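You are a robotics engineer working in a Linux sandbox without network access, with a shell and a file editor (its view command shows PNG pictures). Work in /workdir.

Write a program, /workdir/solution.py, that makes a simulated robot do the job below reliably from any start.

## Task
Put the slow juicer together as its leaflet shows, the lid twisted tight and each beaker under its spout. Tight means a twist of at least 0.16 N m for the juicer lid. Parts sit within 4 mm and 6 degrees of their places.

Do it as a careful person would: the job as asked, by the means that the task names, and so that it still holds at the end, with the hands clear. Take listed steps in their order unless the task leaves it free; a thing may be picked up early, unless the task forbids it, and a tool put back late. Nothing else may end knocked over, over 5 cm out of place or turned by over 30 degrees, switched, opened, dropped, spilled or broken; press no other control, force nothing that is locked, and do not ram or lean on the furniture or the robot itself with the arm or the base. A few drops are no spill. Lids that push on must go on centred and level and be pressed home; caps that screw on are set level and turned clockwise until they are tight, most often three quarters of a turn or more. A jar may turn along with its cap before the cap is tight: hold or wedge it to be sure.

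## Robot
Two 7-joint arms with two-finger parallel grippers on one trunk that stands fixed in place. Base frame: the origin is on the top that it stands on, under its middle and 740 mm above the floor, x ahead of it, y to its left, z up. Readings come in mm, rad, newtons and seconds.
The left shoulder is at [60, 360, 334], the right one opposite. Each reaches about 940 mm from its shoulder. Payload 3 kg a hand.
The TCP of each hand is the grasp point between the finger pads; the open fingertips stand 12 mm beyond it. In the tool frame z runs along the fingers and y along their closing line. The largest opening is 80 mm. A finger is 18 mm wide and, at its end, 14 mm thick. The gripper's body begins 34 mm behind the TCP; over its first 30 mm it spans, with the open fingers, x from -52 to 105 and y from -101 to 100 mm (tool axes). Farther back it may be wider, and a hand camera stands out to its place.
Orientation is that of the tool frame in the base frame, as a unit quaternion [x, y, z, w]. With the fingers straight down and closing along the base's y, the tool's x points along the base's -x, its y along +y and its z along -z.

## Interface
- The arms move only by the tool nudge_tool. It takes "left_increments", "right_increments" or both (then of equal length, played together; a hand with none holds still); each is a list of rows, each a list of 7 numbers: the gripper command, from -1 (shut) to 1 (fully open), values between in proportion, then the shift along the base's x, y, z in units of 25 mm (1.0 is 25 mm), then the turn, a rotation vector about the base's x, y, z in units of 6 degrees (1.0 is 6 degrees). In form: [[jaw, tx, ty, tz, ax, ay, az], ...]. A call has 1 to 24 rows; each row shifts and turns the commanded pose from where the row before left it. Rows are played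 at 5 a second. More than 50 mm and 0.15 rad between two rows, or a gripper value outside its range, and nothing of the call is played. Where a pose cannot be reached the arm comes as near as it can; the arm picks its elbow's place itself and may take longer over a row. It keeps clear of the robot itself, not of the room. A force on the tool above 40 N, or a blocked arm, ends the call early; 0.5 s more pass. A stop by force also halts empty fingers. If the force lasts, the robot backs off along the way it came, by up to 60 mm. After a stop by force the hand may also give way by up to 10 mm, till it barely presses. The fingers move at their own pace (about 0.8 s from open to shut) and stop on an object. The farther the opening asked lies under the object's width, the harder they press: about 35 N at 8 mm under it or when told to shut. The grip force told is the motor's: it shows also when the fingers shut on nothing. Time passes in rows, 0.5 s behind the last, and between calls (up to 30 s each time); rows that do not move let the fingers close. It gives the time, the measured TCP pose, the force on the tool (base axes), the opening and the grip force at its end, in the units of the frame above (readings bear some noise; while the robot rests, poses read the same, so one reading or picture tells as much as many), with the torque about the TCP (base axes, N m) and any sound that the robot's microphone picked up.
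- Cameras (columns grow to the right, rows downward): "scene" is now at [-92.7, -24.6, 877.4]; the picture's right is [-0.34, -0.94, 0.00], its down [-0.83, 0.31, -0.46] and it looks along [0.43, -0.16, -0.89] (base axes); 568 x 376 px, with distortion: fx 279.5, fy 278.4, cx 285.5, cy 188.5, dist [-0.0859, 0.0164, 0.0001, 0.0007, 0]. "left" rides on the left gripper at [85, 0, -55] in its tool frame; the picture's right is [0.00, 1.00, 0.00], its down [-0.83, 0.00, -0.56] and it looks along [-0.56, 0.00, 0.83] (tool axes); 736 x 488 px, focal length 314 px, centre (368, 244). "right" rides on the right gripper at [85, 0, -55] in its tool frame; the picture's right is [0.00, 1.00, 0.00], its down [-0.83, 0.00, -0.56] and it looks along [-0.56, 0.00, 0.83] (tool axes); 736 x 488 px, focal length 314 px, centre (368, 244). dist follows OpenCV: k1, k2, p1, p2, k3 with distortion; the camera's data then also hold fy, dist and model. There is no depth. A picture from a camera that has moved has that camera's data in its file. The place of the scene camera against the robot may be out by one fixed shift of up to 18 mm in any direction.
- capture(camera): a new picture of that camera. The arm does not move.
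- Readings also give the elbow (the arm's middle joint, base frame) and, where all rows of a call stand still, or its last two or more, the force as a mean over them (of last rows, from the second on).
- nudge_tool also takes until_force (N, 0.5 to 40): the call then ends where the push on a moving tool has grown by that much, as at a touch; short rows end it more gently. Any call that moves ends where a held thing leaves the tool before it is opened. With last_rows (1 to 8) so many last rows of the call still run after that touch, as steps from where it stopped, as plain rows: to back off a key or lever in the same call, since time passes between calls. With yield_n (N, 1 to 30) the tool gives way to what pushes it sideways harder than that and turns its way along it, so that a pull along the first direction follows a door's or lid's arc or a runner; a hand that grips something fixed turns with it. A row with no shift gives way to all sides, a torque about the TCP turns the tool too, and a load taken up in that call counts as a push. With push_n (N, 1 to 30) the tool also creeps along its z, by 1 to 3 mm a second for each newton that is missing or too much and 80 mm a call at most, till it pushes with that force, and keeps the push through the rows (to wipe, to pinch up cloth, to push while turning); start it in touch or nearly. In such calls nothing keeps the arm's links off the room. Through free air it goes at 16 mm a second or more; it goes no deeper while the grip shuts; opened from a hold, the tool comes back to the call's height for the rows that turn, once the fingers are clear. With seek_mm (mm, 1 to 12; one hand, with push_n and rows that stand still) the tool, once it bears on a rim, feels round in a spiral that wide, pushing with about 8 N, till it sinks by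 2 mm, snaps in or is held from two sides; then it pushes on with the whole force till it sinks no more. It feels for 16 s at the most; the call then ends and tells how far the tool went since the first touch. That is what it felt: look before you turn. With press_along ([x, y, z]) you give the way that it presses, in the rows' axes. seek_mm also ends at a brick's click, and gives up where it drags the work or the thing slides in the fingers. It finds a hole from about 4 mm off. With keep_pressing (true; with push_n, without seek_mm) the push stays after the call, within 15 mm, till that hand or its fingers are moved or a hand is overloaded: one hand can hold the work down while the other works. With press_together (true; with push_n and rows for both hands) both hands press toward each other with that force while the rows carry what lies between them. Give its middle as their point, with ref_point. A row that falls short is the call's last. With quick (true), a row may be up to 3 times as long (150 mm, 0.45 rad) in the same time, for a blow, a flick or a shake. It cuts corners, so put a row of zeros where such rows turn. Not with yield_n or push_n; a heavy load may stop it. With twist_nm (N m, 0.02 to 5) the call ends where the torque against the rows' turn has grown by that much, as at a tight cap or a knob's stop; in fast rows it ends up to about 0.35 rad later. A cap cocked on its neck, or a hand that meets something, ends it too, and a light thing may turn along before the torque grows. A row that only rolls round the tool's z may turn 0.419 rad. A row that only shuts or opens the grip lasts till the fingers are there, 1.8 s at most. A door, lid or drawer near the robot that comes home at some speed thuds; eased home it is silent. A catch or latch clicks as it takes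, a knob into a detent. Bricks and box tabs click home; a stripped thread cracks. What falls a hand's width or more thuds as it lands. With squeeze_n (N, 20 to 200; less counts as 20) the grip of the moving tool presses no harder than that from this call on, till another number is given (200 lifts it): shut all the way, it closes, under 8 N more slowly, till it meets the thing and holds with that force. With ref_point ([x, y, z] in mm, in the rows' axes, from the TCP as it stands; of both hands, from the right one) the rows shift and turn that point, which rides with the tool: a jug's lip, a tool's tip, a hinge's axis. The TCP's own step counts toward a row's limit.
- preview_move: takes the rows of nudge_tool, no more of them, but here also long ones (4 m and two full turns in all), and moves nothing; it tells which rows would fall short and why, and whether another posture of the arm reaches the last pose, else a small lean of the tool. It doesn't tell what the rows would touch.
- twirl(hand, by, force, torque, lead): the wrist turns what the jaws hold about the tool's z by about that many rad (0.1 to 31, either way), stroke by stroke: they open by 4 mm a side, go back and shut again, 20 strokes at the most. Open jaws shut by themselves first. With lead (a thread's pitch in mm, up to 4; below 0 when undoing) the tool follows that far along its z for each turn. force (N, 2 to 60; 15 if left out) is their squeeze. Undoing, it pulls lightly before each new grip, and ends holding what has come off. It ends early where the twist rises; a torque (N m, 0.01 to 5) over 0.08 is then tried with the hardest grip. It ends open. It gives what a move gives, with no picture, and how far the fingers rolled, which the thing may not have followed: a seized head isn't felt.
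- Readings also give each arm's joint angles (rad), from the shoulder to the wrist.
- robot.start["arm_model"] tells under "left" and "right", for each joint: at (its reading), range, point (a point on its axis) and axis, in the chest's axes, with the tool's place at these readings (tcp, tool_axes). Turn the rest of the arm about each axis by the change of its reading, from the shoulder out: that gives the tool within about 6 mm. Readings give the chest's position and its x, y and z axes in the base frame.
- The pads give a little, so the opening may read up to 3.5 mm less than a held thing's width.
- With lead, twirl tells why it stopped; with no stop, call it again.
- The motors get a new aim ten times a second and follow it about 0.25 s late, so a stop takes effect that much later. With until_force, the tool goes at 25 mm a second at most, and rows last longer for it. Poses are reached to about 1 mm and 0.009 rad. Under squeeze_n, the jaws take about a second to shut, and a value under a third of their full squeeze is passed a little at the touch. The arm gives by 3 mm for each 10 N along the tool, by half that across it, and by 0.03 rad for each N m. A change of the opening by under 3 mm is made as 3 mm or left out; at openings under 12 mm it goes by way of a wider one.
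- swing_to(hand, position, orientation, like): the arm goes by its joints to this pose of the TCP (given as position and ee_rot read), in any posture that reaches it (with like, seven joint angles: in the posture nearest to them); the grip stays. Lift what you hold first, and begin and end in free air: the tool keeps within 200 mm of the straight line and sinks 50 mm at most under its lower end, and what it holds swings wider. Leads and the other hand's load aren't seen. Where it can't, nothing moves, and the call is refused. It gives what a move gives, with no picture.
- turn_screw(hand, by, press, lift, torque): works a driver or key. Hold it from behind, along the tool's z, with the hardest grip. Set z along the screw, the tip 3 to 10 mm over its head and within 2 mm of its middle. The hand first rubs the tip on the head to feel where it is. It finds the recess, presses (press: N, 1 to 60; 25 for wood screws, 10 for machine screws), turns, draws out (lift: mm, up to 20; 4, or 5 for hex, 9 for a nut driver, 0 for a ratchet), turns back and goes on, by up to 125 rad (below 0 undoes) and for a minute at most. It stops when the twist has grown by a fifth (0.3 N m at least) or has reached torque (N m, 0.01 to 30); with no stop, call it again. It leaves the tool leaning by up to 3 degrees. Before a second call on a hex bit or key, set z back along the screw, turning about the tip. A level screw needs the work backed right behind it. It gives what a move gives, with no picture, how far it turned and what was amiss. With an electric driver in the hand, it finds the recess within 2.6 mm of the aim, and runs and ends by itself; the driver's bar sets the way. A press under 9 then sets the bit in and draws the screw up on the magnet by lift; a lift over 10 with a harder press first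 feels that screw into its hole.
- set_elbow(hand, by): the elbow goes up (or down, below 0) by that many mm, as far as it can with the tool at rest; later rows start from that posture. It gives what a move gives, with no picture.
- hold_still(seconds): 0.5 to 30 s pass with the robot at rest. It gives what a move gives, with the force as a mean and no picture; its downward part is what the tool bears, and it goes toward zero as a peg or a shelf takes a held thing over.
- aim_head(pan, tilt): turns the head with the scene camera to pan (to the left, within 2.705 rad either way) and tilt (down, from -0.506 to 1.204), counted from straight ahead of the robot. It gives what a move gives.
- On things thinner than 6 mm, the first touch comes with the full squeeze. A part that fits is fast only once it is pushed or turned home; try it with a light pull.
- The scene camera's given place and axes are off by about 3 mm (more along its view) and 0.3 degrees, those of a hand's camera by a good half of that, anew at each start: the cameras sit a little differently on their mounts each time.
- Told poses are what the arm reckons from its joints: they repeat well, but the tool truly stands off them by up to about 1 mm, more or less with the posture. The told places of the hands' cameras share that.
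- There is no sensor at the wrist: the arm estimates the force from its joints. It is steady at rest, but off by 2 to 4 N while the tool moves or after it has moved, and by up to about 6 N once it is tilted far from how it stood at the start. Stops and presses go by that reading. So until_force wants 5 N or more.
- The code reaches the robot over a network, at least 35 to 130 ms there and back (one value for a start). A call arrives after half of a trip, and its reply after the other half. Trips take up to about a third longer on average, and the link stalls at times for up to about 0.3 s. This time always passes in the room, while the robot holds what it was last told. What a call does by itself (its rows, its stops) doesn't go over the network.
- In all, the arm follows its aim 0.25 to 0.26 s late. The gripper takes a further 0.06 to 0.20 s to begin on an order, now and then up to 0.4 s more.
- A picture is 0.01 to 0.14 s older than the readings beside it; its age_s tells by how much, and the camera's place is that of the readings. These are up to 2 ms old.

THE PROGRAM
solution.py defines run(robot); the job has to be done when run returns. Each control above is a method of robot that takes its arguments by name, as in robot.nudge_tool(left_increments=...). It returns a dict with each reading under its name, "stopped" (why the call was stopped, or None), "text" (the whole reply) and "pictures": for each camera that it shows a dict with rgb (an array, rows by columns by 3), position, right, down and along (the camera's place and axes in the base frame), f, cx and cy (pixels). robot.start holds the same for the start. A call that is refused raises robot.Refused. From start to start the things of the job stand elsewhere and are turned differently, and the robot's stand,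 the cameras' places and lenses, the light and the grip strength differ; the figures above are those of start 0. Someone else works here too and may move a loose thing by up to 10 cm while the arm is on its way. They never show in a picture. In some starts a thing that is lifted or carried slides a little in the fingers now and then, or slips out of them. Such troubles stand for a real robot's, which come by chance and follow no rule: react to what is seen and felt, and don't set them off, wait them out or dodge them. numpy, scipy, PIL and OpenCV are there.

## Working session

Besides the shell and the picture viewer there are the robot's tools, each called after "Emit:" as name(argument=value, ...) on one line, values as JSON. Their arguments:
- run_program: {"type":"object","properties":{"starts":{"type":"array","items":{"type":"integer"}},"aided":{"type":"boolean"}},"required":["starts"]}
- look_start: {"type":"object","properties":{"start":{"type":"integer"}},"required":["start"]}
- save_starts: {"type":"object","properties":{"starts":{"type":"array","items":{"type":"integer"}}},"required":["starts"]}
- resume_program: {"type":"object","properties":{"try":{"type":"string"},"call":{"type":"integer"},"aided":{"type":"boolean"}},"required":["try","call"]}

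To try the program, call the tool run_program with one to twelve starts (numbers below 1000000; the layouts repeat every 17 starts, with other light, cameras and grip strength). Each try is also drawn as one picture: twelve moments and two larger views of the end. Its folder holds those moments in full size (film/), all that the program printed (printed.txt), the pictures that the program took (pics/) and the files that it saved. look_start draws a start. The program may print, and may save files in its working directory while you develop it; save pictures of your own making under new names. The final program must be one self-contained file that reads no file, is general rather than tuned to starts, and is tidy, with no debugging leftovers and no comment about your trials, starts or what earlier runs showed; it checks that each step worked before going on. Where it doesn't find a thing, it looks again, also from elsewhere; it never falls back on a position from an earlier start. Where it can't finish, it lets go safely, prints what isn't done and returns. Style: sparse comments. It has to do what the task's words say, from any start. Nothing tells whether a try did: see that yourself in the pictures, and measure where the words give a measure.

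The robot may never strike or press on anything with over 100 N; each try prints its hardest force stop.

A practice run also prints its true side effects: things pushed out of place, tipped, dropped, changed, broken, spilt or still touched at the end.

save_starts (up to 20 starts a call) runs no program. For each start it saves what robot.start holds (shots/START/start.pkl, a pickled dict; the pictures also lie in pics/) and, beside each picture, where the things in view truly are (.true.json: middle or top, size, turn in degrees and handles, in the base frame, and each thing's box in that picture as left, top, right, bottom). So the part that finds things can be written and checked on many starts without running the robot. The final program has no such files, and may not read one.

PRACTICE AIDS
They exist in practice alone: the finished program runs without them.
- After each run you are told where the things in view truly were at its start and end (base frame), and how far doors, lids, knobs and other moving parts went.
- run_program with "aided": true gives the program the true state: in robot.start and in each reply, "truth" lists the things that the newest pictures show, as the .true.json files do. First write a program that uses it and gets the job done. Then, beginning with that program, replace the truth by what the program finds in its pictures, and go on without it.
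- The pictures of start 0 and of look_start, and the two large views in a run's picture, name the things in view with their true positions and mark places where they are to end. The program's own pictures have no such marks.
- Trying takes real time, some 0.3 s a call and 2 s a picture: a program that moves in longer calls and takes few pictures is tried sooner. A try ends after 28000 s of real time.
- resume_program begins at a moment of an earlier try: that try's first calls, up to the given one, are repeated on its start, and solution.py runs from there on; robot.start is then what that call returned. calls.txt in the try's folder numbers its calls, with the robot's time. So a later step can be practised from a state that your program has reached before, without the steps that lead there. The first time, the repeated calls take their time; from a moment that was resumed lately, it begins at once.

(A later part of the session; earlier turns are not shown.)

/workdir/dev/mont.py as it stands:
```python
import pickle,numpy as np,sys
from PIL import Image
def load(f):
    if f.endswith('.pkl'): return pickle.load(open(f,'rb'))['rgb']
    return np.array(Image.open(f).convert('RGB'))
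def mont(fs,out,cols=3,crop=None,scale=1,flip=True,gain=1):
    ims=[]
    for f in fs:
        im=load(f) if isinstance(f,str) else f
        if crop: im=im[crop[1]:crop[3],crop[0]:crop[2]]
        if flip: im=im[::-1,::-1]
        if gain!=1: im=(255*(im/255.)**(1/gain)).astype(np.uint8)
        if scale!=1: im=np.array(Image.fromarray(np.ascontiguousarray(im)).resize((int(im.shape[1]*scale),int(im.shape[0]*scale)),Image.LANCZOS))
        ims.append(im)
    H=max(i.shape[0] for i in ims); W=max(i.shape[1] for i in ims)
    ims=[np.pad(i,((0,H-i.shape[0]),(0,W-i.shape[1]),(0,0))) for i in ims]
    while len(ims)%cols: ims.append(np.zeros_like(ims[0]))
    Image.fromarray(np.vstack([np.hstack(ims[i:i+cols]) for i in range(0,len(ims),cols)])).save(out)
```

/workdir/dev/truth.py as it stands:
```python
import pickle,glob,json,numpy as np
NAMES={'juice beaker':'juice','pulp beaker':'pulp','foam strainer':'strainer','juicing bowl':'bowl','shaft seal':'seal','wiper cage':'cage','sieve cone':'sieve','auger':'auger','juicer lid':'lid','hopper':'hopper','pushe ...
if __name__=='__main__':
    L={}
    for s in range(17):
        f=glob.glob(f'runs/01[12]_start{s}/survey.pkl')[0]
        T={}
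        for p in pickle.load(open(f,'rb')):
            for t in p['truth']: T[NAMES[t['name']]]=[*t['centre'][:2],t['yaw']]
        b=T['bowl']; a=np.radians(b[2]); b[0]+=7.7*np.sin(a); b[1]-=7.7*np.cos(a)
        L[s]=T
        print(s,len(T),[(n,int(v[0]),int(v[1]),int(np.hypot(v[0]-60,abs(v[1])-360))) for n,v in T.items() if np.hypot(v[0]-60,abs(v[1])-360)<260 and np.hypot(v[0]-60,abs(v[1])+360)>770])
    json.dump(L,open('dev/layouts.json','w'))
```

```bash
cd /workdir && cat src/h_scene.py src/i_job.py
```

```text
# ---------------------------------------------------------------- keeping track of the things

# Places of the right hand's camera, with the hand's turn and lean in degrees; mirrored for the left.
SURVEY = (((390, -330, 500), 0, 32), ((470, -330, 450), 80, 22), ((440, -330, 430), 165, 15), ((290, -30, 470), 50, 28))
SURE = 0.38
LOOSE = (3, 3, 3, 0.04, 0.04, 0.2)
NEARLY_LEVEL = (3, 3, 1.5, 0.003, 0.003, 0.2)


def viewpoint(point, yaw, tilt, distance):
    """The tool pose whose camera has the point a little above the picture's middle, clear of the fingers."""
    axes = tool_frame(yaw, tilt)
    return Pose(point - axes @ CAMERA.point(distance * np.array([0, -0.24, 0.97])), axes)


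def apart(a, b):
    return norm(a.position - b.position)


class Scene:
    """Where the parts are, as the hands' cameras show."""

    def __init__(self, rig, parts):
        self.rig, self.parts, self.base = rig, parts, parts["base"]
        self.lenses = {hand: Lens() for hand in HANDS}
        self.fitted = {self.base: upright((0, 0, 0))}
        self.carried = {}

    def look(self, hand):
        rig, other = self.rig, other_hand(hand)
        reply = rig.robot.capture(camera=hand)
        note_picture(reply, rig, hand)
        own = arm_spheres(hand, rig.joints(hand))[:np.sum(LINKS[:, 0] < 5)]
        spheres = np.vstack([MAST, own, arm_spheres(other, rig.joints(other))])
        return View(reply["pictures"][hand], self.lenses[hand], rig.read(hand, "opening"), spheres)

    def looks_round(self, point, distance, hands=HANDS):
        """Views of a point from one side after another."""
        for hand in sorted(hands, key=lambda hand: abs(norm((point - SHOULDER * MIRROR[hand])[:2]) - 450)):
            for yaw in np.array([0, 100, 200, 280, 50, 150]) * DEG * MIRROR[hand][1]:
                for tilt in (10 * DEG, -10 * DEG, 30 * DEG):
                    tool = viewpoint(point, yaw, tilt, distance)
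                    if len(postures(hand, tool)):
                        self.rig.park(other_hand(hand))
                        if self.rig.reach(hand, tool):
                            yield self.look(hand)
                            break

    def loose(self):
        return [part for part in self.parts.values() if part not in self.fitted and part.pose]

    def juicer(self):
        return joined(self.base, self.fitted)

    def in_hand(self):
        return [replace(part, pose=self.rig.pose(hand) @ grasp.tool.inverse) for part, (hand, grasp) in self.carried.items()]

    def around(self, part):
        """What else stands on the table or is held."""
        standing = self.loose() + ([self.juicer()] if self.base.pose else [])
        return [other for other in standing + self.in_hand() if other.name != part.name]

    def put(self, part, pose):
        self.parts[part.name].pose = pose
        for member, place in self.fitted.items() if part.name == "base" else ():
            member.pose = pose @ place

    def bounds(self, point=None, reach=0):
        room = self.rig.room
        low, high = np.array([-45, room.side]), np.array([room.front, room.edge])
        return (low, high) if point is None else (np.maximum(low, point[:2] - reach), np.minimum(high, point[:2] + reach))

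    def survey(self):
        """Finds the room's bounds and the parts, and learns how the cameras sit."""
        rig, views = self.rig, []
        for hand in sorted(HANDS, key=lambda hand: -rig.pose(hand).position[2]):
            rig.park(hand)
        for hand in HANDS:
            own = [self.look(hand)]
            for spot, yaw, tilt in SURVEY:
                axes = tool_frame(yaw * DEG * MIRROR[hand][1], tilt * DEG)
                if rig.reach(hand, Pose(spot * MIRROR[hand] - axes @ CAMERA.position, axes)):
                    own.append(self.look(hand))
            rig.park(hand)
            learn_wood(own)
            views += own
        measure_room(views, rig.room)
        found = identify(views, self.parts.values(), *self.bounds(), [])
        for part, pose in found.items():
            part.pose = pose
        for part, pose in zip(found, fit(views, list(found), list(found.values()), others=found, lenses=list(self.lenses.values()))):
            part.pose = pose
            note("survey", part, pose)
        for part in self.parts.values():
            if not part.pose:
                self.find(part)
        for hand in HANDS:
            self.calibrate(hand)

    def calibrate(self, hand):
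        """Refines a camera's place, and the base's, with close views from several sides."""
        base, lens, views = self.base, self.lenses[hand], []
        for _, view in zip(range(4), self.looks_round(base.pose.point((0, 0, 80)), 270, [hand])):
            before = base.pose
            if self.spot(base, view):
                views = views * int(apart(before, base.pose) < 6) + [view]
        if len(views) > 2:
            lens.doubt = lens.doubt * 0.6
            pose = best_turn(views, base, base.pose, self.around(base))
            base.pose, = fit(views, [base], [pose], others=self.around(base), lenses=[lens])
            note("calibrated", base, base.pose, len(views), lens.error * (1, 1, 1, 57.3, 57.3, 57.3))

    def spot(self, part, view, reach=135):
        """Updates a standing part's pose from a view. Returns whether it shows there or within reach."""
        model = self.juicer() if part is self.base else part
        others = self.around(part)
        pose, _ = best_shift([view], model, part.pose, 7, others)
        score = presence(view, model, pose, others)
        if score < SURE:
            standing = [other for other in others if other.pose.position[2] < 20]
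            moved = identify([view], [model], *self.bounds(part.pose.position, reach), standing, others).get(model)
            if moved and presence(view, model, moved, others) > score + 0.1:
                pose, score = moved, presence(view, model, moved, others)
                debug("MOVED", part.name, part.pose.position, pose.position, score)
        if score > 0.27:
            self.put(part, fit([view], [model], [pose], others=others)[0])
        note("spot", part, part.pose, score)
        return score > 0.27

    def review(self, view, but):
        """Follows other things in plain view that have been moved."""
        for part in self.loose() + [self.base]:
            model, others = self.juicer() if part is self.base else part, self.around(part)
            if part not in but and agreement([view], model, part.pose, others=others)[1] > 0.7:
                if presence(view, model, best_shift([view], model, part.pose, 7, others)[0], others) < 0.2:
                    self.spot(part, view)

    def find(self, part, near=None, hands=HANDS):
        """Looks for a part round a point, then over the whole table."""
        model = self.juicer() if part is self.base else part
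        low, high = self.bounds()
        points = [] if near is None else [at_height(near, 30)]
        points += [np.array([x, y, 30]) for x in (110, 560, 330) for y in np.linspace(low[1] + 150, high[1] - 130, 4)]
        for point in points:
            views = []
            for _, view in zip(range(2), self.looks_round(point, 400, hands)):
                views.append(view)
                if part.pose and self.spot(part, view):
                    return
            others = self.around(part)
            pose = views and identify(views, [model], low, high, [o for o in others if o.pose.position[2] < 20], others).get(model)
            if pose:
                self.put(part, fit(views, [model], [pose], others=others)[0])
                note("found", part, part.pose)
                return
        raise Failure(f"the {part.name} is nowhere to be seen")

    def see_hold(self, part, view):
        """Measures how a carried part sits in the fingers. Returns whether it is still there."""
        hand, grasp = self.carried[part]
        tool = self.rig.pose(hand)
        expected = tool @ grasp.tool.inverse
        across, closing = tool.axes[:, 0] * (1, 1, 0), tool.axes[:, 1]
        shifts = np.array([a * across + c * closing - down * UP for a in range(-6, 7) for c in (-1, 0, 1) for down in range(-2, 16)])
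        turns = [angle * DEG * closing for angle in range(-15, 16, 3)]
        pose = best_near([view], part, expected, shifts, turns, tool.position)
        pose, = fit([view], [part], [pose], LOOSE, reaches=(8, 6, 4, 3, 2, 2))
        if np.arccos(min(pose.axes[:, 2] @ expected.axes[:, 2], 1)) < 1.3 * DEG:
            middle = part.height / 2 * UP
            level = Pose(pose.point(middle) - expected.axes @ middle, expected.axes)
            pose, = fit([view], [part], [level], NEARLY_LEVEL)
        score = agreement([view], part, pose)[0][0]
        note("hold", part, pose, score, pose.position - expected.position)
        if score > 0.22:
            self.carried[part] = hand, Grasp(grasp.grip, pose.inverse @ tool)
            self.rig.load[hand] = placed_spheres(tool.inverse @ pose, part_spheres(part))
        return score > 0.22

    def see_seated(self, part, expected, view):
        """The pose of a part that was set down about where expected, or None."""
        others = self.around(part)
        shifts = np.array([(x, y, z) for x in range(-5, 6) for y in range(-5, 6) for z in range(-2, 18, 2)], float)
        pose = best_near([view], part, expected, shifts, [np.zeros(3)], expected.position, others)
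        pose, = fit([view], [part], [pose], LOOSE, others)
        if pose.lean < 1.5 * DEG and abs(pose.position[2] - expected.position[2]) < 2:
            pose, = fit([view], [part], [upright(at_height(pose.position, expected.position[2]), pose.yaw)], others=others)
        score = agreement([view], part, pose, others=others)[0][0]
        note("seated", part, pose, score)
        return pose if score > 0.25 else None


# ---------------------------------------------------------------- the job

TOUCH = 6.0
SQUEEZE = 25.0
# How far above its seat a part may stay while it is held: the lid till it is turned, the hopper on the fingertips.
PROUD = {"lid": 6.5, "hopper": 9.0}
AUGER_WINDOW = 9.5 * DEG
TIGHT = 0.3


class Job:
    def __init__(self, robot):
        self.parts = juicer_parts()
        self.base = self.parts["base"]
        self.rig = Rig(robot, list(self.parts.values()))
        self.scene = Scene(self.rig, self.parts)

    def seat_of(self, part):
        """Where a part belongs, centred on its host."""
        host = self.parts[part.host]
        off = (self.scene.fitted[host].position - host.seat) * (1, 1, 0)
        return self.base.pose @ upright(part.seat + off)

    def held_pose(self, part):
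        hand, grasp = self.scene.carried[part]
        return self.rig.pose(hand) @ grasp.tool.inverse

    def close(self, hand, grip):
        """Takes hold. Returns whether the opening fits the part."""
        if grip.kind == "across":
            opening = self.rig.set_jaws(hand, 0, SQUEEZE)
        else:
            opening = self.rig.set_jaws(hand, grip.width + (9 if grip.kind == "inside" else -0.3))
        debug("closed", grip.kind, grip.width, opening)
        return abs(opening - grip.width) < min(4.0, grip.width * 0.6)

    def take(self, part, plan):
        rig, scene, way, grasp = self.rig, self.scene, plan.take, plan.grasp
        hand, planned = way.hand, part.pose
        rig.park(other_hand(hand))
        rig.set_jaws(hand, grasp.grip.opening())
        if not rig.travel(hand, way.top):
            raise Trouble("the arm found no way to it")

        def check():
            view = scene.look(hand)
            if agreement([view], part, part.pose, others=scene.around(part))[1] > 0.25 and not scene.spot(part, view):
                raise Lost("it is not where it was seen")
            if apart(part.pose, planned) > 10 or abs(wrap(part.pose.yaw - planned.yaw)) > 12 * DEG:
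                raise Trouble("it has been moved")
            return view

        def rise():
            rig.glide(hand, way.tool.raised(UPRIGHT_STRETCH), step=10)
            rig.glide(hand, Pose(way.tool.position + way.offset, way.tool.axes), step=25)

        try:
            neighbours = [(other, other.pose) for other in scene.around(part)]
            scene.review(check(), [part])
            if any(apart(self.parts[other.name].pose, pose) > 10 for other, pose in neighbours):
                raise Trouble("something near it has been moved")
            for height in (UPRIGHT_STRETCH, 0):
                way.tool = part.pose @ grasp.tool
                for _ in range(2):
                    stopped = rig.glide(hand, way.tool.raised(height), step=8, until_force=TOUCH)
                    if not stopped:
                        break
                    debug("stopped on the way down", rig.pose(hand).position - way.tool.position, stopped[:80])
                    check()
                if apart(rig.pose(hand), way.tool.raised(height)) > 3:
                    raise Trouble("the hand was stopped on its way down")
                check()
            if apart(part.pose @ grasp.tool, rig.pose(hand)) > 1.5:
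                way.tool = part.pose @ grasp.tool
                rig.glide(hand, way.tool, step=2, until_force=TOUCH)
            if not self.close(hand, grasp.grip):
                rig.set_jaws(hand, grasp.grip.opening())
                raise Trouble("the fingers did not get hold of it")
        except Trouble:
            if rig.pose(hand).position[2] < way.tool.position[2] + UPRIGHT_STRETCH + 5:
                rise()
            raise
        scene.carried[part] = hand, Grasp(grasp.grip, part.pose.inverse @ rig.pose(hand))
        part.pose = None
        rise()
        self.check_hold(part)

    def check_hold(self, part):
        """Looks at a carried part, and returns the view."""
        hand, _ = self.scene.carried[part]
        view = self.scene.look(hand)
        if not self.scene.see_hold(part, view):
            self.drop_from_mind(part)
            raise Lost("it slipped out of the fingers")
        return view

    def drop_from_mind(self, part):
        part.pose = upright(at_height(self.held_pose(part).position, 0))
        hand, _ = self.scene.carried.pop(part)
        self.rig.load[hand] = NOTHING

    def bring(self, part, pose, **options):
        hand, grasp = self.scene.carried[part]
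        return self.rig.glide(hand, pose @ grasp.tool, **options)

    def centre(self, part, pose):
        """Takes out what is left of the tool's level error."""
        hand, _ = self.scene.carried[part]
        for _ in range(2):
            error = (pose.position - self.held_pose(part).position) * (1, 1, 0)
            if 0.25 < norm(error) < 4:
                self.rig.glide(hand, Pose(self.rig.aim[hand].position + error, self.rig.aim[hand].axes), until_force=TOUCH)

    def lower(self, part, pose):
        """Lowers a part till it bears. Returns how far it then stands above the pose."""
        hand, _ = self.scene.carried[part]
        stopped = self.rig.lift(hand, pose.position[2] - 3 - self.held_pose(part).position[2], step=4, until_force=TOUCH)
        debug("lowered", part.name, self.held_pose(part).position - pose.position, self.rig.read(hand, "force"), bool(stopped))
        return self.held_pose(part).position[2] - pose.position[2]

    def let_go(self, part, height):
        """Opens the fingers and raises them, so that the tool stands this far above where it was."""
        pose = self.held_pose(part)
        hand, grasp = self.scene.carried.pop(part)
        self.rig.lift(hand, 0.7)
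        self.rig.set_jaws(hand, grasp.grip.opening(10))
        self.rig.load[hand] = NOTHING
        part.pose = upright(pose.position, pose.yaw * bool(part.period))
        self.rig.lift(hand, height, step=15)

    def set_aside(self, part, spots):
        """Puts a carried part down on the first of the spots that it can be brought to."""
        rig, scene = self.rig, self.scene
        for spot in spots:
            hand, grasp = scene.carried[part]
            for pose, way in ways_to_table(rig, part, hand, grasp, spot)[:2]:
                if rig.travel(hand, way.top):
                    scene.review(self.check_hold(part), [])
                    if post_gap(spot.position[None], np.array([part.radius]), rig.posts(rig.parts)) < 8:
                        break
                    self.bring(part, pose.raised(20), step=8, until_force=TOUCH)
                    if self.lower(part, pose) < 5:
                        self.let_go(part, CARRY_HEIGHT)
                        part.pose = upright(at_height(part.pose.position, 0), part.pose.yaw)
                        return
                    self.bring(part, pose.raised(CARRY_HEIGHT), step=20)
                    break
        raise Trouble("there is no place to put it down")

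    def hover(self, part):
        """Brings a carried part centred over its seat. Returns its pose in the seat, and the height of the way's top."""
        rig, scene = self.rig, self.scene
        hand, grasp = scene.carried[part]
        for _ in range(4):
            seat = self.seat_of(part)
            ways = ways_to_seat(rig, part, hand, scene.carried[part][1], seat, list(scene.fitted))[:3]
            pose, way = next((pair for pair in ways if rig.travel(hand, pair[1].top)), (None, None))
            if not way:
                raise Trouble("the arm found no way to its seat")
            turn, top = seat.inverse @ pose, way.offset[2]
            tops = [post[3] for post in rig.posts(scene.fitted) if norm(post[:2] - seat.position[:2]) < post[2] + part.posts[0][2]]
            for height in (top, min(max(tops) - seat.position[2] + 14, top)):
                if height < top - 1 and self.bring(part, pose.raised(height), step=8, until_force=TOUCH):
                    debug("stopped over the seat", self.held_pose(part).position - pose.position)
                seen = scene.spot(self.base, self.check_hold(part))
                pose = self.seat_of(part) @ turn
                if not seen or apart(pose, seat) > 10 or abs(wrap(self.base.pose.yaw - seat.yaw)) > 10 * DEG:
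                    break
            else:
                self.bring(part, pose.raised(height), step=4, until_force=TOUCH)
                self.centre(part, pose)
                return pose, top
            rig.lift(hand, seat.position[2] + top - self.held_pose(part).position[2], step=20)
            if not seen:
                scene.find(self.base, self.base.pose.position, [hand])
        raise Trouble("the base does not stay where it is seen")

    def mesh_auger(self, part, pose):
        """Tries turns till the auger drops over the shaft, then centres it in its play. Returns whether it is down."""
        hand, _ = self.scene.carried[part]

        def drops(angle):
            turned = pose @ upright((0, 0, 0), -angle)
            self.rig.lift(hand, pose.position[2] + 18 - self.held_pose(part).position[2], step=8)
            self.bring(part, turned.raised(18))
            self.centre(part, turned)
            return self.lower(part, turned) < 7

        self.bring(part, pose.raised(18), step=8, until_force=TOUCH)
        angles = np.array([10, 25, 40, 55, 70]) * DEG
        results = [drops(angles[0])]
        for angle in angles[1:]:
            results.append(drops(angle))
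            if results[-1] != results[0]:
                break
        else:
            return results[0]
        low, high = angle - 15 * DEG, angle
        for _ in range(2):
            middle = (low + high) / 2
            low, high = (middle, high) if drops(middle) == results[0] else (low, middle)
        return drops((low + high) / 2 + (-AUGER_WINDOW if results[0] else AUGER_WINDOW))

    def tighten(self, part):
        """Turns the lid clockwise under a light push till its twist rises. Returns whether it is down and tight."""
        rig = self.rig
        hand, grasp = self.scene.carried[part]
        start, turned, firm, free = rig.pose(hand).position[2], 0.0, 0, []
        while firm < 2 and turned < 4 * np.pi:
            step = (8 if firm or start - rig.pose(hand).position[2] > 3 else 20) * DEG
            posts = rig.posts(other for other in rig.parts if other not in self.scene.fitted)
            if roll_room(rig, hand, rig.joints(hand)[None], posts)[0] < step:
                back = min(turned, 2.0)
                rig.lift(hand, 1)
                rig.set_jaws(hand, grasp.grip.opening(12))
                rig.glide(hand, Pose(rig.aim[hand].position, rot(2, back) @ rig.aim[hand].axes), turn_step=0.3)
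                rig.lift(hand, -1)
                if not self.close(hand, grasp.grip):
                    return False
            tool = rig.aim[hand]
            rig.glide(hand, Pose(tool.position, rot(2, -step) @ tool.axes), turn_step=0.07, push_n=5, press_along=[0, 0, -1])
            turned += step
            twist = rig.read(hand, "torque")[2]
            debug("twist", turned / DEG, twist, start - rig.pose(hand).position[2], rig.read(hand, "force"), rig.pose(hand).position)
            firm = firm + 1 if len(free) > 1 and twist - np.median(free) > TIGHT else 0
            free += [] if firm else [twist]
        return firm == 2 and start - rig.pose(hand).position[2] > 2

    def seat(self, part):
        rig, scene = self.rig, self.scene
        hand, _ = scene.carried[part]
        for attempt in range(4):
            pose, top = self.hover(part)
            if part.name == "auger":
                down = self.mesh_auger(part, pose)
            else:
                down = self.lower(part, pose) < PROUD.get(part.name, 2.5)
            if down:
                break
            rig.lift(hand, pose.position[2] + top - self.held_pose(part).position[2], step=10)
        else:
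            raise Trouble("it does not go into its seat")
        tight = part.name != "lid" or self.tighten(part)
        self.let_go(part, min(top, 70))
        view = scene.look(hand)
        scene.spot(self.base, view)
        seen = scene.see_seated(part, self.seat_of(part), view)
        rig.lift(hand, max(top - 70, 0))
        if not seen:
            raise Lost("it is not seen in its seat")
        part.pose, place = seen, self.base.pose.inverse @ seen
        turn = wrap(place.yaw, part.period) if part.period else 0
        debug("PLACE", part.name, place.position - part.seat, place.lean / DEG, turn / DEG, tight, truly(part))
        if norm(place.position - part.seat) > 3.5 or max(place.lean, abs(turn)) > 5 * DEG or not tight:
            raise Trouble("it does not sit right")
        scene.fitted[part] = place

    def install(self, part):
        rig, scene = self.rig, self.scene
        for _ in range(8):
            try:
                if part in scene.carried:
                    self.set_aside(part, [Pose(spot) for spot in open_spots(rig, part, np.array([380.0, 0.0]))[:8]])
                plan = plan_move(rig, part, self.seat_of(part), list(scene.fitted))
                if not plan:
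                    raise Lost("no grip on it is clear")
                debug("PLAN", part.name, plan.take.hand, part.grips.index(plan.grasp.grip), np.arcsin(plan.grasp.tool.axes[2, 0]) / DEG, plan.take.cost, plan.take.offset, plan.spot and plan.spot.position, rig.state["time"])
                self.take(part, plan)
                if plan.spot:
                    self.set_aside(part, [plan.spot])
                else:
                    self.seat(part)
                    return
            except Trouble as trouble:
                print(f"{part.name}: {trouble}; trying again")
                debug("TROUBLE", part.name, trouble)
                if isinstance(trouble, Lost):
                    scene.find(part, part.pose.position)
        raise Failure(f"the {part.name} could not be put in its place")

    def run(self):
        try:
            self.scene.survey()
            for part in list(self.parts.values())[1:]:
                self.install(part)
        except (Trouble, Failure) as trouble:
            print(f"stopped: {trouble}")
        for hand in HANDS:
            self.rig.park(hand)
        missing = [part.name for part in self.parts.values() if part not in self.scene.fitted]
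        print("not done: " + ", ".join(missing) if missing else "the juicer is assembled")


def run(robot):
    Job(robot).run()
```

```bash
cd /workdir && cat src/f_see.py src/g_find.py
```

```text
# ---------------------------------------------------------------- seeing

CHANNELS = np.array([[0.6, 0.6, 0.6], [2.0, -2.4, 0.0], [0.0, 1.6, -2.2]], np.float32)
# Bounds of log(red / green), log(green / blue) and log brightness, taken against the table's wood.
COLOURS = {
    "wood": ((-0.1, -0.075, -1.0), (0.12, 0.2, 9)),
    "red": ((0.45, -9, -9), (9, 0.2, 9)),
    "orange": ((0.25, 0.2, -9), (9, 9, 9)),
    "brown": ((0.04, -0.02, -1.6), (0.3, 0.6, -0.1)),
    "glass": ((-0.25, -0.25, -0.7), (0.0, 0.0, 9)),
    "grey": ((-9, -9, -9), (0.08, -0.06, 9)),
    "black": ((-9, -9, -9), (0.5, 9, -0.6))}


def sample(image, pixels):
    flat = pixels.reshape(-1, 2).astype(np.float32)
    padded = np.zeros((len(flat) // 1024 + 1, 1024, 2), np.float32)
    padded.reshape(-1, 2)[:len(flat)] = flat
    values = cv2.remap(image, padded, None, cv2.INTER_LINEAR).reshape(len(padded) * 1024, -1)
    return values[:len(flat)].reshape(*pixels.shape[:-1], values.shape[1])


def blur(image, sigma):
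    return cv2.GaussianBlur(image, (0, 0), sigma)


def edge_fields(rgb, noise=None):
    """The structure tensor, the edges as doubled-angle vectors of length up to 1, and the noise level."""
    mixed = cv2.transform(rgb, CHANNELS)
    mixed[..., 1:] = blur(mixed[..., 1:], 0.8)
    dx, dy = cv2.Sobel(mixed, -1, 1, 0), cv2.Sobel(mixed, -1, 0, 1)
    xx, yy, xy = (np.einsum("ijk,ijk->ij", a, b) for a, b in ((dx, dx), (dy, dy), (dx, dy)))
    noise = noise or 2 * np.median(xx + yy) + 1
    level = np.maximum(1.3 * (blur(xx + yy, 2.0) + noise), xx + yy)
    return np.dstack([xx, yy, xy]), np.dstack([xx - yy, 2 * xy]) / level[..., None], noise


@dataclass
class Lens:
    """What has been learnt of a hand's camera: how it sits off its told place, and how the wood looks to it."""
    error: np.ndarray = field(default_factory=lambda: np.zeros(6))
    doubt: np.ndarray = field(default_factory=lambda: np.array([1.5, 1.5, 1.5, 0.003, 0.003, 0.003]))
    wood: np.ndarray = field(default_factory=lambda: np.zeros(3))


class View:
    """A picture from a hand's camera, with its edges and what the robot itself hides in it."""

    def __init__(self, picture, lens, opening, spheres):
        self.lens = lens
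        self.told = Pose(np.array(picture["position"], float),
                         np.array([picture["right"], picture["down"], picture["along"]], float).T)
        self.focal, self.centre = picture["f"], np.array([picture["cx"], picture["cy"]], float)
        self.rgb = blur(picture["rgb"].astype(np.float32), 0.8)
        self.bright = np.percentile(self.rgb[::4, ::4].max(2), 75)
        self.tensor, self.edges, self.noise = edge_fields(self.rgb)
        self.depth = np.full(self.rgb.shape[:2], 3000, np.float32)
        self.cover(opening, spheres)

    @property
    def camera(self):
        return Pose(self.told.point(self.lens.error[:3]), self.told.axes @ turn_of(self.lens.error[3:]))

    def pixels(self, ahead):
        return ahead[..., :2] / np.maximum(ahead[..., 2:], 1) * self.focal + self.centre

    def project(self, points):
        return self.pixels(self.camera.local(points))

    def cover(self, opening, spheres):
        centres = self.camera.local(spheres[:, :3])
        around = np.array([(np.cos(a), np.sin(a), 0) for a in np.arange(12) * np.pi / 6])
        for i in np.argsort(-centres[:, 2]):
            if centres[i, 2] > spheres[i, 3]:
                facing = Rotation.align_vectors([centres[i]], [UP])[0].as_matrix()
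                self.fill(centres[i] + spheres[i, 3] * around @ facing.T, centres[i, 2])
        for side in (1, -1):
            for piece in FINGER:
                corners = [(x, side * (opening / 2 + y), z) for y, z in piece for x in (-11, 11)]
                self.fill(CAMERA.local(np.array(corners)), 0)

    def fill(self, ahead, depth):
        corners = np.clip(self.pixels(ahead), -3000, 3000).astype(np.int32)
        cv2.fillConvexPoly(self.depth, cv2.convexHull(corners), float(depth))

    def sees(self, points):
        ahead = self.camera.local(points)
        pixels = self.pixels(ahead)
        inside = ((pixels > 3) & (pixels < np.array(self.depth.shape[::-1]) - 4)).all(-1)
        return inside & (ahead[..., 2] > 20) & (ahead[..., 2] < sample(self.depth, pixels)[..., 0])

    def tone(self, points):
        red, green, blue = np.moveaxis(np.log(sample(self.rgb, self.project(points)) + 8), -1, 0)
        return np.stack([red - green, green - blue, np.maximum(red, blue) - np.log(self.bright + 8)], -1)

    def shows(self, colour, points):
        low, high = COLOURS[colour] + self.lens.wood
        tone = self.tone(points)
        return ((tone > low) & (tone < high)).all(-1)


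def hidden(part, points, eye):
    """Which points the part's opaque bodies hide from the eye, all in the part's frame."""
    covered = np.zeros(len(points), bool)
    for body in part.bodies:
        if body.opaque:
            section = np.array(body.section, float)
            (r0, z0), (r1, z1) = section[:-1].T, section[1:].T
            rise = np.where(z1 == z0, 1e-3, z1 - z0)
            p = (points - body.origin) @ body.axes
            ray = (eye - points) @ body.axes
            ray /= norm(ray)[:, None]
            radius, growth = r0 + (r1 - r0) / rise * (p[:, 2:] - z0), (r1 - r0) / rise * ray[:, 2:]
            a = (ray[:, :2] ** 2).sum(1)[:, None] - growth ** 2
            b = (p[:, :2] * ray[:, :2]).sum(1)[:, None] - radius * growth
            c = (p[:, :2] ** 2).sum(1)[:, None] - radius ** 2
            with np.errstate(invalid="ignore", divide="ignore"):
                reach = (-b + np.array([1, -1])[:, None, None] * np.sqrt(b * b - a * c)) / a
                share = (p[:, 2:] + reach * ray[:, 2:] - z0) / rise
                covered |= ((reach > 0.8) & (share >= 0) & (share <= 1)).any((0, 2))
    return covered


def stroke(start, end, spacing):
    """Points along a straight edge, each with its direction."""
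    start, way = np.asarray(start, float), np.subtract(end, start)
    count = max(1, int(norm(way) / spacing))
    points = start + (np.arange(count)[:, None] + 0.5) / count * way
    return np.hstack([points, np.tile(way / norm(way), (count, 1))])


def circle(radius, height, spacing):
    angle = np.linspace(0, 2 * np.pi, max(12, int(2 * np.pi * radius / spacing)), endpoint=False)
    cos, sin, zero = np.cos(angle), np.sin(angle), np.zeros_like(angle)
    return np.column_stack([radius * cos, radius * sin, zero + height, -sin, cos, zero])


def outline(part, eye, spacing, turned=True):
    """The edges that a part shows to the eye, in its frame; without turned, only those that no turn changes."""
    edges = [stroke(*line, spacing) for line in part.lines if turned]
    for body in part.bodies:
        if not turned and not body.centred:
            continue
        x, y, z = (eye - body.origin) @ body.axes
        found = [circle(r, h, spacing) for r, h in set(body.section) if r > 0]
        for (r0, z0), (r1, z1) in zip(body.section, body.section[1:]):
            grazing = (r0 + (r1 - r0) / (z1 - z0) * (z - z0)) / (np.hypot(x, y) + 1e-6) if abs(z1 - z0) > 4 else 1
            for angle in np.arctan2(y, x) + np.array([1, -1]) * np.arccos(grazing) if abs(grazing) < 1 else ():
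                cos, sin = np.cos(angle), np.sin(angle)
                found.append(stroke((r0 * cos, r0 * sin, z0), (r1 * cos, r1 * sin, z1), spacing))
        found = np.vstack(found)
        edges.append(np.hstack([body.origin + found[:, :3] @ body.axes.T, found[:, 3:] @ body.axes.T]))
    edges = np.vstack(edges)
    return edges[~hidden(part, edges[:, :3], eye)]


def visible(view, points, others):
    shown = view.sees(points)
    for other in others:
        shown &= ~hidden(other, other.pose.local(points), other.pose.local(view.camera.position))
    return shown


def shown_edges(view, part, pose, others=(), spacing=3.0, turned=True):
    """A part's visible edge points in the room, their normals in the picture and the share of the outline they are."""
    edges = outline(part, pose.local(view.camera.position), spacing, turned)
    points, ways = pose.point(edges[:, :3]), edges[:, 3:] @ pose.axes.T
    shown = visible(view, points, others)
    along = view.project(points[shown] + 0.1 * ways[shown]) - view.project(points[shown])
    return points[shown], along[:, ::-1] * (1, -1) / (norm(along)[:, None] + 1e-9), shown.mean()


def doubled(normals):
    return np.stack([normals[..., 0] ** 2 - normals[..., 1] ** 2, 2 * normals[..., 0] * normals[..., 1]], -1)


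def agreement(views, part, pose, shifts=np.zeros((1, 3)), others=(), turned=True):
    """How well the pictures' edges follow the part's outline at each shift, and how many views' worth show it."""
    total, weight = np.zeros(len(shifts)), 0.0
    for view in views:
        if view.sees(pose.point(circle(part.radius, part.height / 2, 20)[:, :3])).any():
            points, normals, share = shown_edges(view, part, pose, others, part.radius / 8, turned)
            if share > 0.15:
                field_ = sample(view.edges, view.project(points + shifts[:, None]))
                total += share * (field_ * doubled(normals)).sum(-1).mean(-1)
                weight += share
    return total / (weight + 0.1), weight


def colouring(views, colour, points):
    """The share of the points (along the last axis) that show the colour."""
    seen = [view.sees(points) for view in views]
    hits = sum((view.shows(colour, points) & mask).sum(-1) for view, mask in zip(views, seen))
    return hits / (sum(mask.sum(-1) for mask in seen) + 1)


def flat_grid(low, high, step, height=0.0):
    x, y = np.meshgrid(*(np.arange(a, b + step / 2, step) for a, b in zip(low, high)))
    return np.dstack([x, y, np.full(x.shape, float(height))])


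def likely_spots(views, part, low, high, count, step=2.5):
    """Places on the table where a ring of the part's size and colour shows."""
    colour, radius, height = part.patch
    grid = flat_grid(np.subtract(low, 70), np.add(high, 70), step, height)
    around = flat_grid((-70, -70), (70, 70), step)[..., :2]

    def ring(*radii):
        weights = np.max([np.clip(1 - np.abs(norm(around) - r) / step, 0, 1) for r in radii], 0)
        return weights / weights.sum()

    def gather(image, kernel):
        return cv2.filter2D(image.astype(np.float32), -1, kernel)

    rim = ring(*(r for body in part.bodies if body.centred for r, h in body.section if r and abs(h - height) < 4))
    across = rim[..., None] * doubled(around / (norm(around)[..., None] + 1e-9))
    seen, edges, tint = 0, 0, 0
    for view in views:
        mask = view.sees(grid)
        seen += mask
        edges += edge_fields(sample(view.rgb, view.project(grid)), view.noise)[1] * mask[..., None]
        tint += view.shows(colour, grid) & mask
    score = (sum(gather(edges[..., i], across[..., i]) for i in (0, 1)) / (gather(seen, rim) + 0.3)
             * (0.2 + gather(tint, ring(radius)) / (gather(seen, ring(radius)) + 0.3)))
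    peaks = (score == ndimage.maximum_filter(score, 9)) & ((grid[..., :2] > low) & (grid[..., :2] < high)).all(-1)
    return grid[peaks][np.argsort(-score[peaks])[:count]] * (1, 1, 0)


def best_shift(views, part, pose, reach, others=(), turned=True):
    """Slides a pose level to where the outline fits best."""
    nearest = min(norm(view.told.position - pose.position) for view in views)
    shifts = flat_grid((-reach, -reach), (reach, reach), max(nearest / 300, reach / 20)).reshape(-1, 3)
    score, _ = agreement(views, part, pose, shifts, others, turned)
    return Pose(pose.position + shifts[score.argmax()], pose.axes), score.max()


def best_near(views, part, pose, shifts, turns, pivot, others=()):
    """The best fitting of the poses shifted and turned about a pivot; a small change is the likelier."""
    found = []
    for turn in turns:
        turned = Pose(pivot + turn_of(turn) @ (pose.position - pivot), turn_of(turn) @ pose.axes)
        score = agreement(views, part, turned, shifts, others)[0] - 0.006 * norm(shifts) - 0.4 * norm(turn)
        found.append((score.max(), Pose(turned.position + shifts[score.argmax()], turned.axes)))
    return max(found, key=lambda pair: pair[0])[1]


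def best_turn(views, part, pose, others=()):
    """Turns a pose about its axis to where the marks and straight edges fit best."""
    turns = pose.axes @ rot(2, np.arange(0, part.period, 3 * DEG))
    score = np.zeros(len(turns))
    for colour, start, end in part.marks:
        points = pose.position + stroke(start, end, 2.0)[:, :3] @ turns.transpose(0, 2, 1)
        score += colouring(views, colour, points) / len(part.marks)
    score += [2 * agreement(views, part, Pose(pose.position, axes), others=others)[0][0] for axes in turns]
    return Pose(pose.position, turns[score.argmax()])


def edge_offsets(view, points, normals, reach):
    """For each point, the distance in pixels along its normal to the best edge, and a weight."""
    steps = np.arange(-reach - 0.5, reach + 0.51, 0.5)
    pixels = view.project(points)[:, None] + steps[:, None] * normals[:, None]
    nx, ny = normals.T
    alike = np.einsum("nsk,nk->ns", sample(view.edges, pixels), doubled(normals))
    slope = np.sqrt(np.einsum("nsk,kn->ns", sample(view.tensor, pixels), [nx * nx, ny * ny, 2 * nx * ny]).clip(0))
    peak = (slope[:, 1:-1] >= slope[:, 2:]) & (slope[:, 1:-1] > slope[:, :-2])
    merit = peak * alike[:, 1:-1] * np.exp(-0.5 * (steps[1:-1] / reach) ** 2)
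    row, best = np.arange(len(points)), merit.argmax(1) + 1
    before, top, after = (slope[row, best + i] for i in (-1, 0, 1))
    found = merit.max(1) > 0.3
    offset = found * (steps[best] + 0.25 * (before - after) / np.minimum(before - 2 * top + after, -1e-6))
    return offset, found * alike[row, best] / (1 + (3 * offset / reach) ** 2)


LEVEL = (30, 30, 0.01, 1e-4, 1e-4, 0.3)


def fit(views, parts, poses, doubt=LEVEL, others=(), lenses=(), reaches=(5, 4, 3, 2, 2, 1.5, 1.5)):
    """Refines poses, and the given lenses, against the edges. doubt: how far a pose may be off (shift, turn)."""
    spread = np.concatenate([np.multiply(doubt, (1, 1, 1, 1, 1, 1 if part.period else 1e-4)) for part in parts]
                            + [lens.doubt for lens in lenses])
    change, moved, errors = np.zeros(len(spread)), list(poses), [lens.error for lens in lenses]
    for reach in reaches:
        square, pull = np.diag(spread ** -2.0), -change / spread ** 2
        for view in views:
            camera = view.camera
            lens_columns = [6 * (len(parts) + k) + i for k, lens in enumerate(lenses) if lens is view.lens for i in range(6)]
            for k, (part, pose) in enumerate(zip(parts, moved)):
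                points, normals, share = shown_edges(view, part, pose, [p for p in others if p is not part])
                if share < 0.1:
                    continue
                offset, weight = edge_offsets(view, points, normals, reach)
                ahead = camera.local(points)
                inward = -(normals * ahead[:, :2]).sum(1) / ahead[:, 2]
                slope = view.focal / ahead[:, 2:] * np.column_stack([normals, inward])
                in_room = slope @ camera.axes.T
                columns = list(range(6 * k, 6 * k + 6)) + lens_columns
                rows = np.hstack([in_room, np.cross(points - pose.position, in_room), -slope, np.cross(slope, ahead)])
                rows = rows[:, :len(columns)]
                square[np.ix_(columns, columns)] += rows.T @ (rows * weight[:, None]) / 8
                pull[columns] += rows.T @ (weight * offset) / 8
        change += np.linalg.solve(square, pull)
        blocks = change.reshape(-1, 6)
        moved = [Pose(pose.position + c[:3], turn_of(c[3:]) @ pose.axes) for pose, c in zip(poses, blocks)]
        for lens, error, c in zip(lenses, errors, blocks[len(parts):]):
            lens.error = error + c
    return moved


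# ---------------------------------------------------------------- finding

LEAFLET = Part("leaflet", (), ((0, 0, 210, 265),), None, period=2 * np.pi,
               lines=(((-95, -210, 2), (-95, 210, 2)), ((95, -210, 264), (95, 210, 264)),
                      ((-95, -210, 2), (95, -210, 264)), ((-95, 210, 2), (95, 210, 264))))
TABLE_WIDTH = 1220.0


def learn_wood(views):
    grid = flat_grid((100, -500), (500, 400), 8)
    views[0].lens.wood = np.median(np.vstack([view.tone(grid)[view.sees(grid)] for view in views]), 0) * (1, 1, 0)


def measure_room(views, room):
    """Finds the walls, where the wood ends, and the leaflet."""
    grid = flat_grid((100, -1000), (900, 800), 4)
    x, y = grid[0, :, 0], grid[:, 0, 1]
    wood = np.any([view.shows("wood", grid) & view.sees(grid) for view in views], 0)
    across = ndimage.uniform_filter1d(wood[:, x < 500].mean(1), int(TABLE_WIDTH / 4), mode="constant")
    room.side = y[across.argmax()] - TABLE_WIDTH / 2
    room.edge = room.side + TABLE_WIDTH
    on_table = (y > room.side) & (y < room.edge)
    room.front = x[np.cumsum(wood[on_table].mean(0) - 0.3).argmax()]
    bare = ndimage.uniform_filter1d(wood[:, (x > room.front - 170) & (x < room.front - 60)].mean(1) + ~on_table, 105)
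    spot = np.array([room.front - 115, y[bare.argmin()], 0])
    pose, _ = max((best_shift(views, LEAFLET, Pose(spot, rot(2, yaw * DEG)), 24) for yaw in range(-3, 4)),
                  key=lambda found: found[1])
    right, left = pose.point(LEAFLET.lines[0])
    room.leaflets = [(right[1] - 6, left[1] + 6, min(right[0], left[0])), (room.edge, 3000.0, room.front - 215)]


def merit(views, part, pose, others=()):
    """Near 1 where a part stands plainly at that pose, under 0.25 where it doesn't."""
    colour, radius, height = part.patch
    tint = colouring(views, colour, pose.point(circle(radius, height, 3)[:, :3]))
    return agreement(views, part, pose, others=others, turned=False)[0][0] * (0.4 + tint)


def presence(view, part, pose, others):
    """How well the edges of one view follow the part's outline, 0 if little of it shows."""
    score, share = agreement([view], part, pose, others=others)
    return score[0] * (share + 0.1) / max(share, 0.15)


def overlaps(part, pose, other, other_pose):
    return norm((pose.position - other_pose.position)[:2]) < 0.8 * (part.posts[0][2] + other.posts[0][2])


def identify(views, parts, low, high, standing, others=()):
    """Poses on the table for those of the parts that show between low and high, beside what is known to stand."""
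    offers = []
    for part in parts:
        for spot in likely_spots(views, part, low, high, 7):
            pose, _ = best_shift(views, part, Pose(spot), 7.5, others, turned=False)
            offers.append((merit(views, part, pose, others), part, pose))
    found, taken = {}, [(part, part.pose) for part in standing]
    for score, part, pose in sorted(offers, key=lambda offer: -offer[0] * offer[1].posts[0][2] ** 0.3):
        if score > 0.3 and part not in found and not any(overlaps(part, pose, *other) for other in taken):
            found[part] = best_turn(views, part, pose, others) if part.period else pose
            taken.append((part, pose))
    return found
```

```bash
cd /workdir && ls runs/025_start9 && grep -n "" runs/025_start9/calls.txt | sed -n '196,225p' | cut -c1-420; cat dev/lib.py
```

```text
calls.txt
debug.txt
film
film.png
looks.pkl
pics
printed.txt
solution.py
196:196 343.7 s nudge_tool
197:197 343.9 s capture
198:198 349.6 s nudge_tool
199:199 351.2 s nudge_tool
200:200 352.7 s nudge_tool
201:201 352.8 s capture
202:202 355.6 s swing_to
203:203 357.3 s swing_to
204:204 357.5 s capture
205:205 359.2 s nudge_tool
206:206 359.4 s capture
207:207 360.4 s nudge_tool
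208:208 361.3 s nudge_tool
209:209 362.1 s nudge_tool
210:210 366.9 s nudge_tool
211:211 367.8 s nudge_tool
212:212 368.8 s nudge_tool
213:213 370.5 s nudge_tool
214:214 370.6 s capture
215:215 371.7 s nudge_tool
216:216 373.8 s nudge_tool
217:217 376.0 s swing_to
218:218 376.1 s capture
219:219 380.6 s nudge_tool
220:220 380.8 s capture
221:221 382.0 s nudge_tool
222:222 382.8 s nudge_tool
223:223 384.2 s nudge_tool
224:224 385.8 s nudge_tool
225:225 386.6 s swing_to
import sys,json,time,pickle,glob,os
os.environ['OMP_NUM_THREADS']='1'
for _n in 'a_head dbg b_parts c_kin d_rig e_plan f_see g_find'.split(): exec(compile(open(f'/workdir/src/{_n}.py').read(),_n,'exec'))
sys.path.insert(0,'/workdir/dev')
from truth import NAMES
from mont import mont
PARTS=juicer_parts()
def truepose(truth,n):
    for t in truth:
        if NAMES.get(t['name'])==n:
            P=Pose(np.array([*t['centre'][:2],t['foot_top_z'][0]]),rot(2,t['yaw']*DEG)); P.tilt=t['tilt']
            if n=='bowl': P.position=P.point([0,-7.7,0])
            return P
def mkview(p,lens=None):
    h=p['hand']; st=p['state']; sph=[MAST]
    for hh in HANDS:
        q=np.array(st.get(f'{hh}_joint angles',PARKED)); c,r=link_spheres(hh,q[None]); k=LINKS[:,0]<(5 if hh==h else 9); sph.append(np.c_[c[0],r][k])
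    v=View(p,lens or Lens(wood=np.array([.2,.3,0])),st[f'{h}_opening'],np.vstack(sph)); v.truth=p['truth']; v.hand=h; return v
def overlay(v,P,pad=12,size=500,gain=1.5,P2=None):
    uv=v.project(P); lo=np.clip(uv.min(0)-pad,0,None); hi=np.minimum(uv.max(0)+pad,[735,487]); s=size/max(hi-lo)
    rgb=v.rgb.copy(); rgb[v.depth<3000]*=np.array([.8,.8,1.2],np.float32)
    M=np.array([[s,0,-lo[0]*s],[0,s,-lo[1]*s]]); im=cv2.warpAffine((255*(rgb.clip(0,255)/255.)**(1/gain)).astype(np.uint8),M,(size,size),flags=cv2.INTER_CUBIC)
    for u in (uv-lo)*s: cv2.circle(im,(int(u[0]*16),int(u[1]*16)),18,(0,255,0),-1,cv2.LINE_AA,4)
    if P2 is not None:
        for u in (v.project(P2)-lo)*s: cv2.circle(im,(int(u[0]*16),int(u[1]*16)),22,(0,0,255),-1,cv2.LINE_AA,4)
    return im
def survey(s):
    return pickle.load(open(glob.glob(f'/workdir/runs/01[12]_start{s}/survey.pkl')[0],'rb'))[1:]
LAY=json.load(open('/workdir/dev/layouts.json'))

def surveyviews(s):
    lenses={h:Lens() for h in HANDS}
    vs=[mkview(p,lenses[p['hand']]) for p in survey(s)]
    G=flat_grid((100,-520),(500,400),8)
    for h in HANDS:
        lenses[h].wood=np.median(np.vstack([v.tone(G)[v.sees(G)] for v in vs if v.hand==h]),0)*(1,1,0)
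    T={}
    for v in vs:
        for n in PARTS:
            P=truepose(v.truth,n)
            if P is not None: T[n]=P
    return vs,lenses,T
```

```bash
cd /workdir && cat src/x_lib.py | head -60; cat mk.sh b.sh; cat > /tmp/q.py <<'E'
import sys; sys.path.insert(0,'/workdir/dev')
from lib import *
f=open('runs/025_start9/looks.pkl','rb'); L=[]
while True:
    try: L.append(pickle.load(f))
    except EOFError: break
for i in (67,68,69,70):
    s=L[i]['state']; print(i+1,L[i]['hand'],{k:v for k,v in s.items()})
E
python3 /tmp/q.py; cat runs/025_start9/printed.txt | tail -30
```

```text
NAMES={'juice beaker':'juice','pulp beaker':'pulp','foam strainer':'strainer','juicing bowl':'bowl','shaft seal':'seal','wiper cage':'cage','sieve cone':'sieve','auger':'auger','juicer lid':'lid','hopper':'hopper','pusher':'pusher','juicer base':'base','juicer leaflet':'leaflet'}
TRUE = {}
def snap(rig, c, name=None):
    r = rig.robot.capture(camera=c)
    for t in r.get('truth') or []:
        if t['name'] in NAMES: TRUE[NAMES[t['name']]] = t
    if name:
        p = dict(r['pictures'][c]); p['truth'] = r.get('truth'); p['hand'] = c; p['state'] = {k: v for k, v in rig.state.items() if k.startswith(c)}
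        pickle.dump(p, open(name + '.pkl', 'wb'))

def sync(parts, n):
    t = TRUE[n]; p = parts[n]
    p.yaw = t['yaw'] * DEG
    p.position = np.array([*t['centre'][:2], t['centre'][2] - t['size'][2] / 2])
    if n == 'bowl': p.position = p.point((0, -7.7, 0))

def local(parts, n):
    t = TRUE[n]; b = parts['base']
    return (np.array(t['centre']) - b.position) @ rot(2, b.yaw), t['size'], round(wrap(t['yaw'] * DEG - b.yaw) / DEG, 1)

def camera_over(spot, yaw, tilt):
    axes = tool_frame(yaw, tilt)
    return spot - axes @ [85, 0, -55], axes

def brief(rig, h):
    return '%s F%s T%s o%.1f g%.0f' % (rig.pose(h)[0], rig.read(h, 'force'), rig.read(h, 'torque'), rig.read(h, 'opening'), rig.read(h, 'grasp_force')), (rig.state.get('stopped') or '')[:20], [l for l in rig.state['text'].split('\n') if 'sound' in l or 'hear' in l]

COAX = ('base','bowl','seal','cage','sieve','auger','lid','hopper','pusher')
def fetch(rig, parts, n):
    p = parts[n]; base = parts['base']
    rig.room.posts = {k: v.standing_posts() for k, v in parts.items() if v.position is not None}
    yaws = np.arange(24) * 15 * DEG
    A = approaches(rig, p, p.position, RISE, (n,), HANDS, np.array(p.tilts) * DEG, yaws, (1, -1) if p.grip == 'wall' else (0,), p.open_width())
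    seat = base.point(p.seat); inner = p.seat[0] == 0
    skip = COAX if inner else (n, 'juice')
    rise = 90
    best = None
    for a in A[:25]:
        if p.grip == 'wall' and (a.side * a.axes[:, 1]) @ rot(2, p.yaw)[:, 1] > 0.7: continue
        ys = yaws if not p.period else a.yaw + base.yaw - p.yaw + np.arange(0, 2 * np.pi - 0.01, p.period)
        B = approaches(rig, p, seat, rise, skip, [a.hand], [a.tilt], ys, (a.side,), None if inner else p.open_width(10))
        if B and (best is None or a.cost + B[0].cost < best[0]): best = a.cost + B[0].cost, a, B[0]
    _, a, b = best; h = a.hand
    debug('PLAN', n, h, a.yaw / DEG, a.tilt / DEG, a.side, a.cost, b.yaw / DEG, b.cost)
    rig.park(other_hand(h))
    rig.set_jaws(h, p.open_width())
    assert rig.travel(h, a.top)
    for k in range(3):
        snap(rig, h, f'{n}_hover'); old = p.position; sync(parts, n)
        tcp = a.tcp(p, p.position)
        rig.glide(h, tcp + RISE * UP * 0.6, a.axes)
        snap(rig, h); sync(parts, n)
        if norm(a.tcp(p, p.position) - tcp) > 3: debug('moved'); rig.shift(h, 40 * UP); continue
        rig.glide(h, tcp, step=5, until_force=6)
        snap(rig, h, f'{n}_around'); sync(parts, n)
        if norm(a.tcp(p, p.position) - tcp) > 3: debug('moved late'); rig.shift(h, 100 * UP); continue
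        break
    debug('down', brief(rig, h))
    if p.grip == 'inside': rig.set_jaws(h, p.width + 9)
#!/bin/bash
cd /workdir; cat $(for n in "$@"; do echo src/$n.py; done) > solution.py; python -c "import ast;ast.parse(open('/workdir/solution.py').read())"
#!/bin/bash
cd /workdir; ./mk.sh a_head dbg b_parts c_kin d_rig e_plan f_see g_find h_scene i_job "$@" && python -m pyflakes solution.py 2>/dev/null; OMP_NUM_THREADS=1 python -c "
exec(open('/workdir/solution.py').read()); P=juicer_parts(); print([(p.name,p.host) for p in P.values() if p.host!='base'] and 'built')"
68 left {'left_position': [182.7, -275.3, 213.2], 'left_ee_rot': [1.0, -0.002, 0.001, -0.002], 'left_force': [-1.5, -2.1, 0.1], 'left_torque': [0.18, -0.18, -0.18], 'left_opening': 51.2, 'left_grasp_force': 0.1, 'left_joint angles': [0.586, 0.641, 0.93, 1.773, -0.592, 1.038, -1.403], 'left_elbow': [213.8, 178.0, 557.9], 'right_position': [396.9, -360.4, 671.4], 'right_ee_rot': [0.001, 1.0, 0.001, -0.001], 'right_force': [1.3, 0.4, 1.8], 'right_torque': [0.03, -0.03, -0.12], 'right_opening': 60.1, 'right_grasp_force': 0.1, 'right_joint angles': [0.01, -0.476, -0.007, 1.646, -0.002, 1.974, 0.005], 'right_elbow': [-11.8, -361.2, 652.9]}
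69 left {'left_position': [183.2, -276.3, 118.5], 'left_ee_rot': [1.0, -0.001, -0.002, 0.0], 'left_force': [-0.2, -2.0, 0.7], 'left_torque': [0.16, -0.11, 0.05], 'left_opening': 51.2, 'left_grasp_force': 0.2, 'left_joint angles': [0.667, 0.78, 0.806, 1.789, -0.709, 0.89, -1.342], 'left_elbow': [229.9, 149.9, 517.9], 'right_position': [397.0, -360.3, 671.4], 'right_ee_rot': [0.001, 1.0, 0.001, -0.001], 'right_force': [1.4, 0.5, 1.9], 'right_torque': [0.03, -0.03, -0.11], 'right_opening': 60.1, 'right_grasp_force': 0.1, 'right_joint angles': [0.01, -0.476, -0.007, 1.646, -0.002, 1.974, 0.005], 'right_elbow': [-11.8, -361.2, 652.9], "left joints allow a turn about the tool's z of": [0.349, -0.698]}
70 left {'left_position': [183.4, -276.4, 212.9], 'left_ee_rot': [1.0, -0.001, 0.003, 0.0], 'left_force': [-1.0, -3.3, 0.6], 'left_torque': [0.32, -0.08, -0.08], 'left_opening': 51.2, 'left_grasp_force': 0.1, 'left_joint angles': [0.599, 0.634, 0.915, 1.773, -0.585, 1.03, -1.407], 'left_elbow': [211.0, 178.0, 559.0], 'right_position': [396.9, -360.3, 671.3], 'right_ee_rot': [0.001, 1.0, 0.001, -0.002], 'right_force': [1.4, 0.4, 1.9], 'right_torque': [0.04, -0.03, -0.12], 'right_opening': 60.1, 'right_grasp_force': 0.1, 'right_joint angles': [0.01, -0.476, -0.007, 1.646, -0.002, 1.974, 0.005], 'right_elbow': [-11.8, -361.2, 652.9]}
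71 left {'left_position': [183.1, -276.3, 118.1], 'left_ee_rot': [1.0, -0.001, 0.003, 0.0], 'left_force': [-0.9, -3.4, 3.8], 'left_torque': [0.25, -0.21, 0.19], 'left_opening': 51.2, 'left_grasp_force': 0.0, 'left_joint angles': [0.661, 0.785, 0.817, 1.789, -0.728, 0.895, -1.33], 'left_elbow': [231.1, 150.9, 517.0], 'right_position': [396.9, -360.3, 671.3], 'right_ee_rot': [0.001, 1.0, 0.001, -0.001], 'right_force': [1.4, 0.5, 2.0], 'right_torque': [0.02, -0.02, -0.12], 'right_opening': 60.1, 'right_grasp_force': 0.2, 'right_joint angles': [0.01, -0.476, -0.007, 1.646, -0.002, 1.974, 0.005], 'right_elbow': [-11.8, -361.2, 652.9], "left joints allow a turn about the tool's z of": [0.349, -0.698]}
auger: the hand was stopped on its way down; trying again
auger: the hand was stopped on its way down; trying again
auger: the hand was stopped on its way down; trying again
auger: the hand was stopped on its way down; trying again
auger: the hand was stopped on its way down; trying again
auger: the hand was stopped on its way down; trying again
auger: the hand was stopped on its way down; trying again
auger: the hand was stopped on its way down; trying again
stopped: the auger could not be put in its place
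not done: auger, lid, hopper, pusher
```

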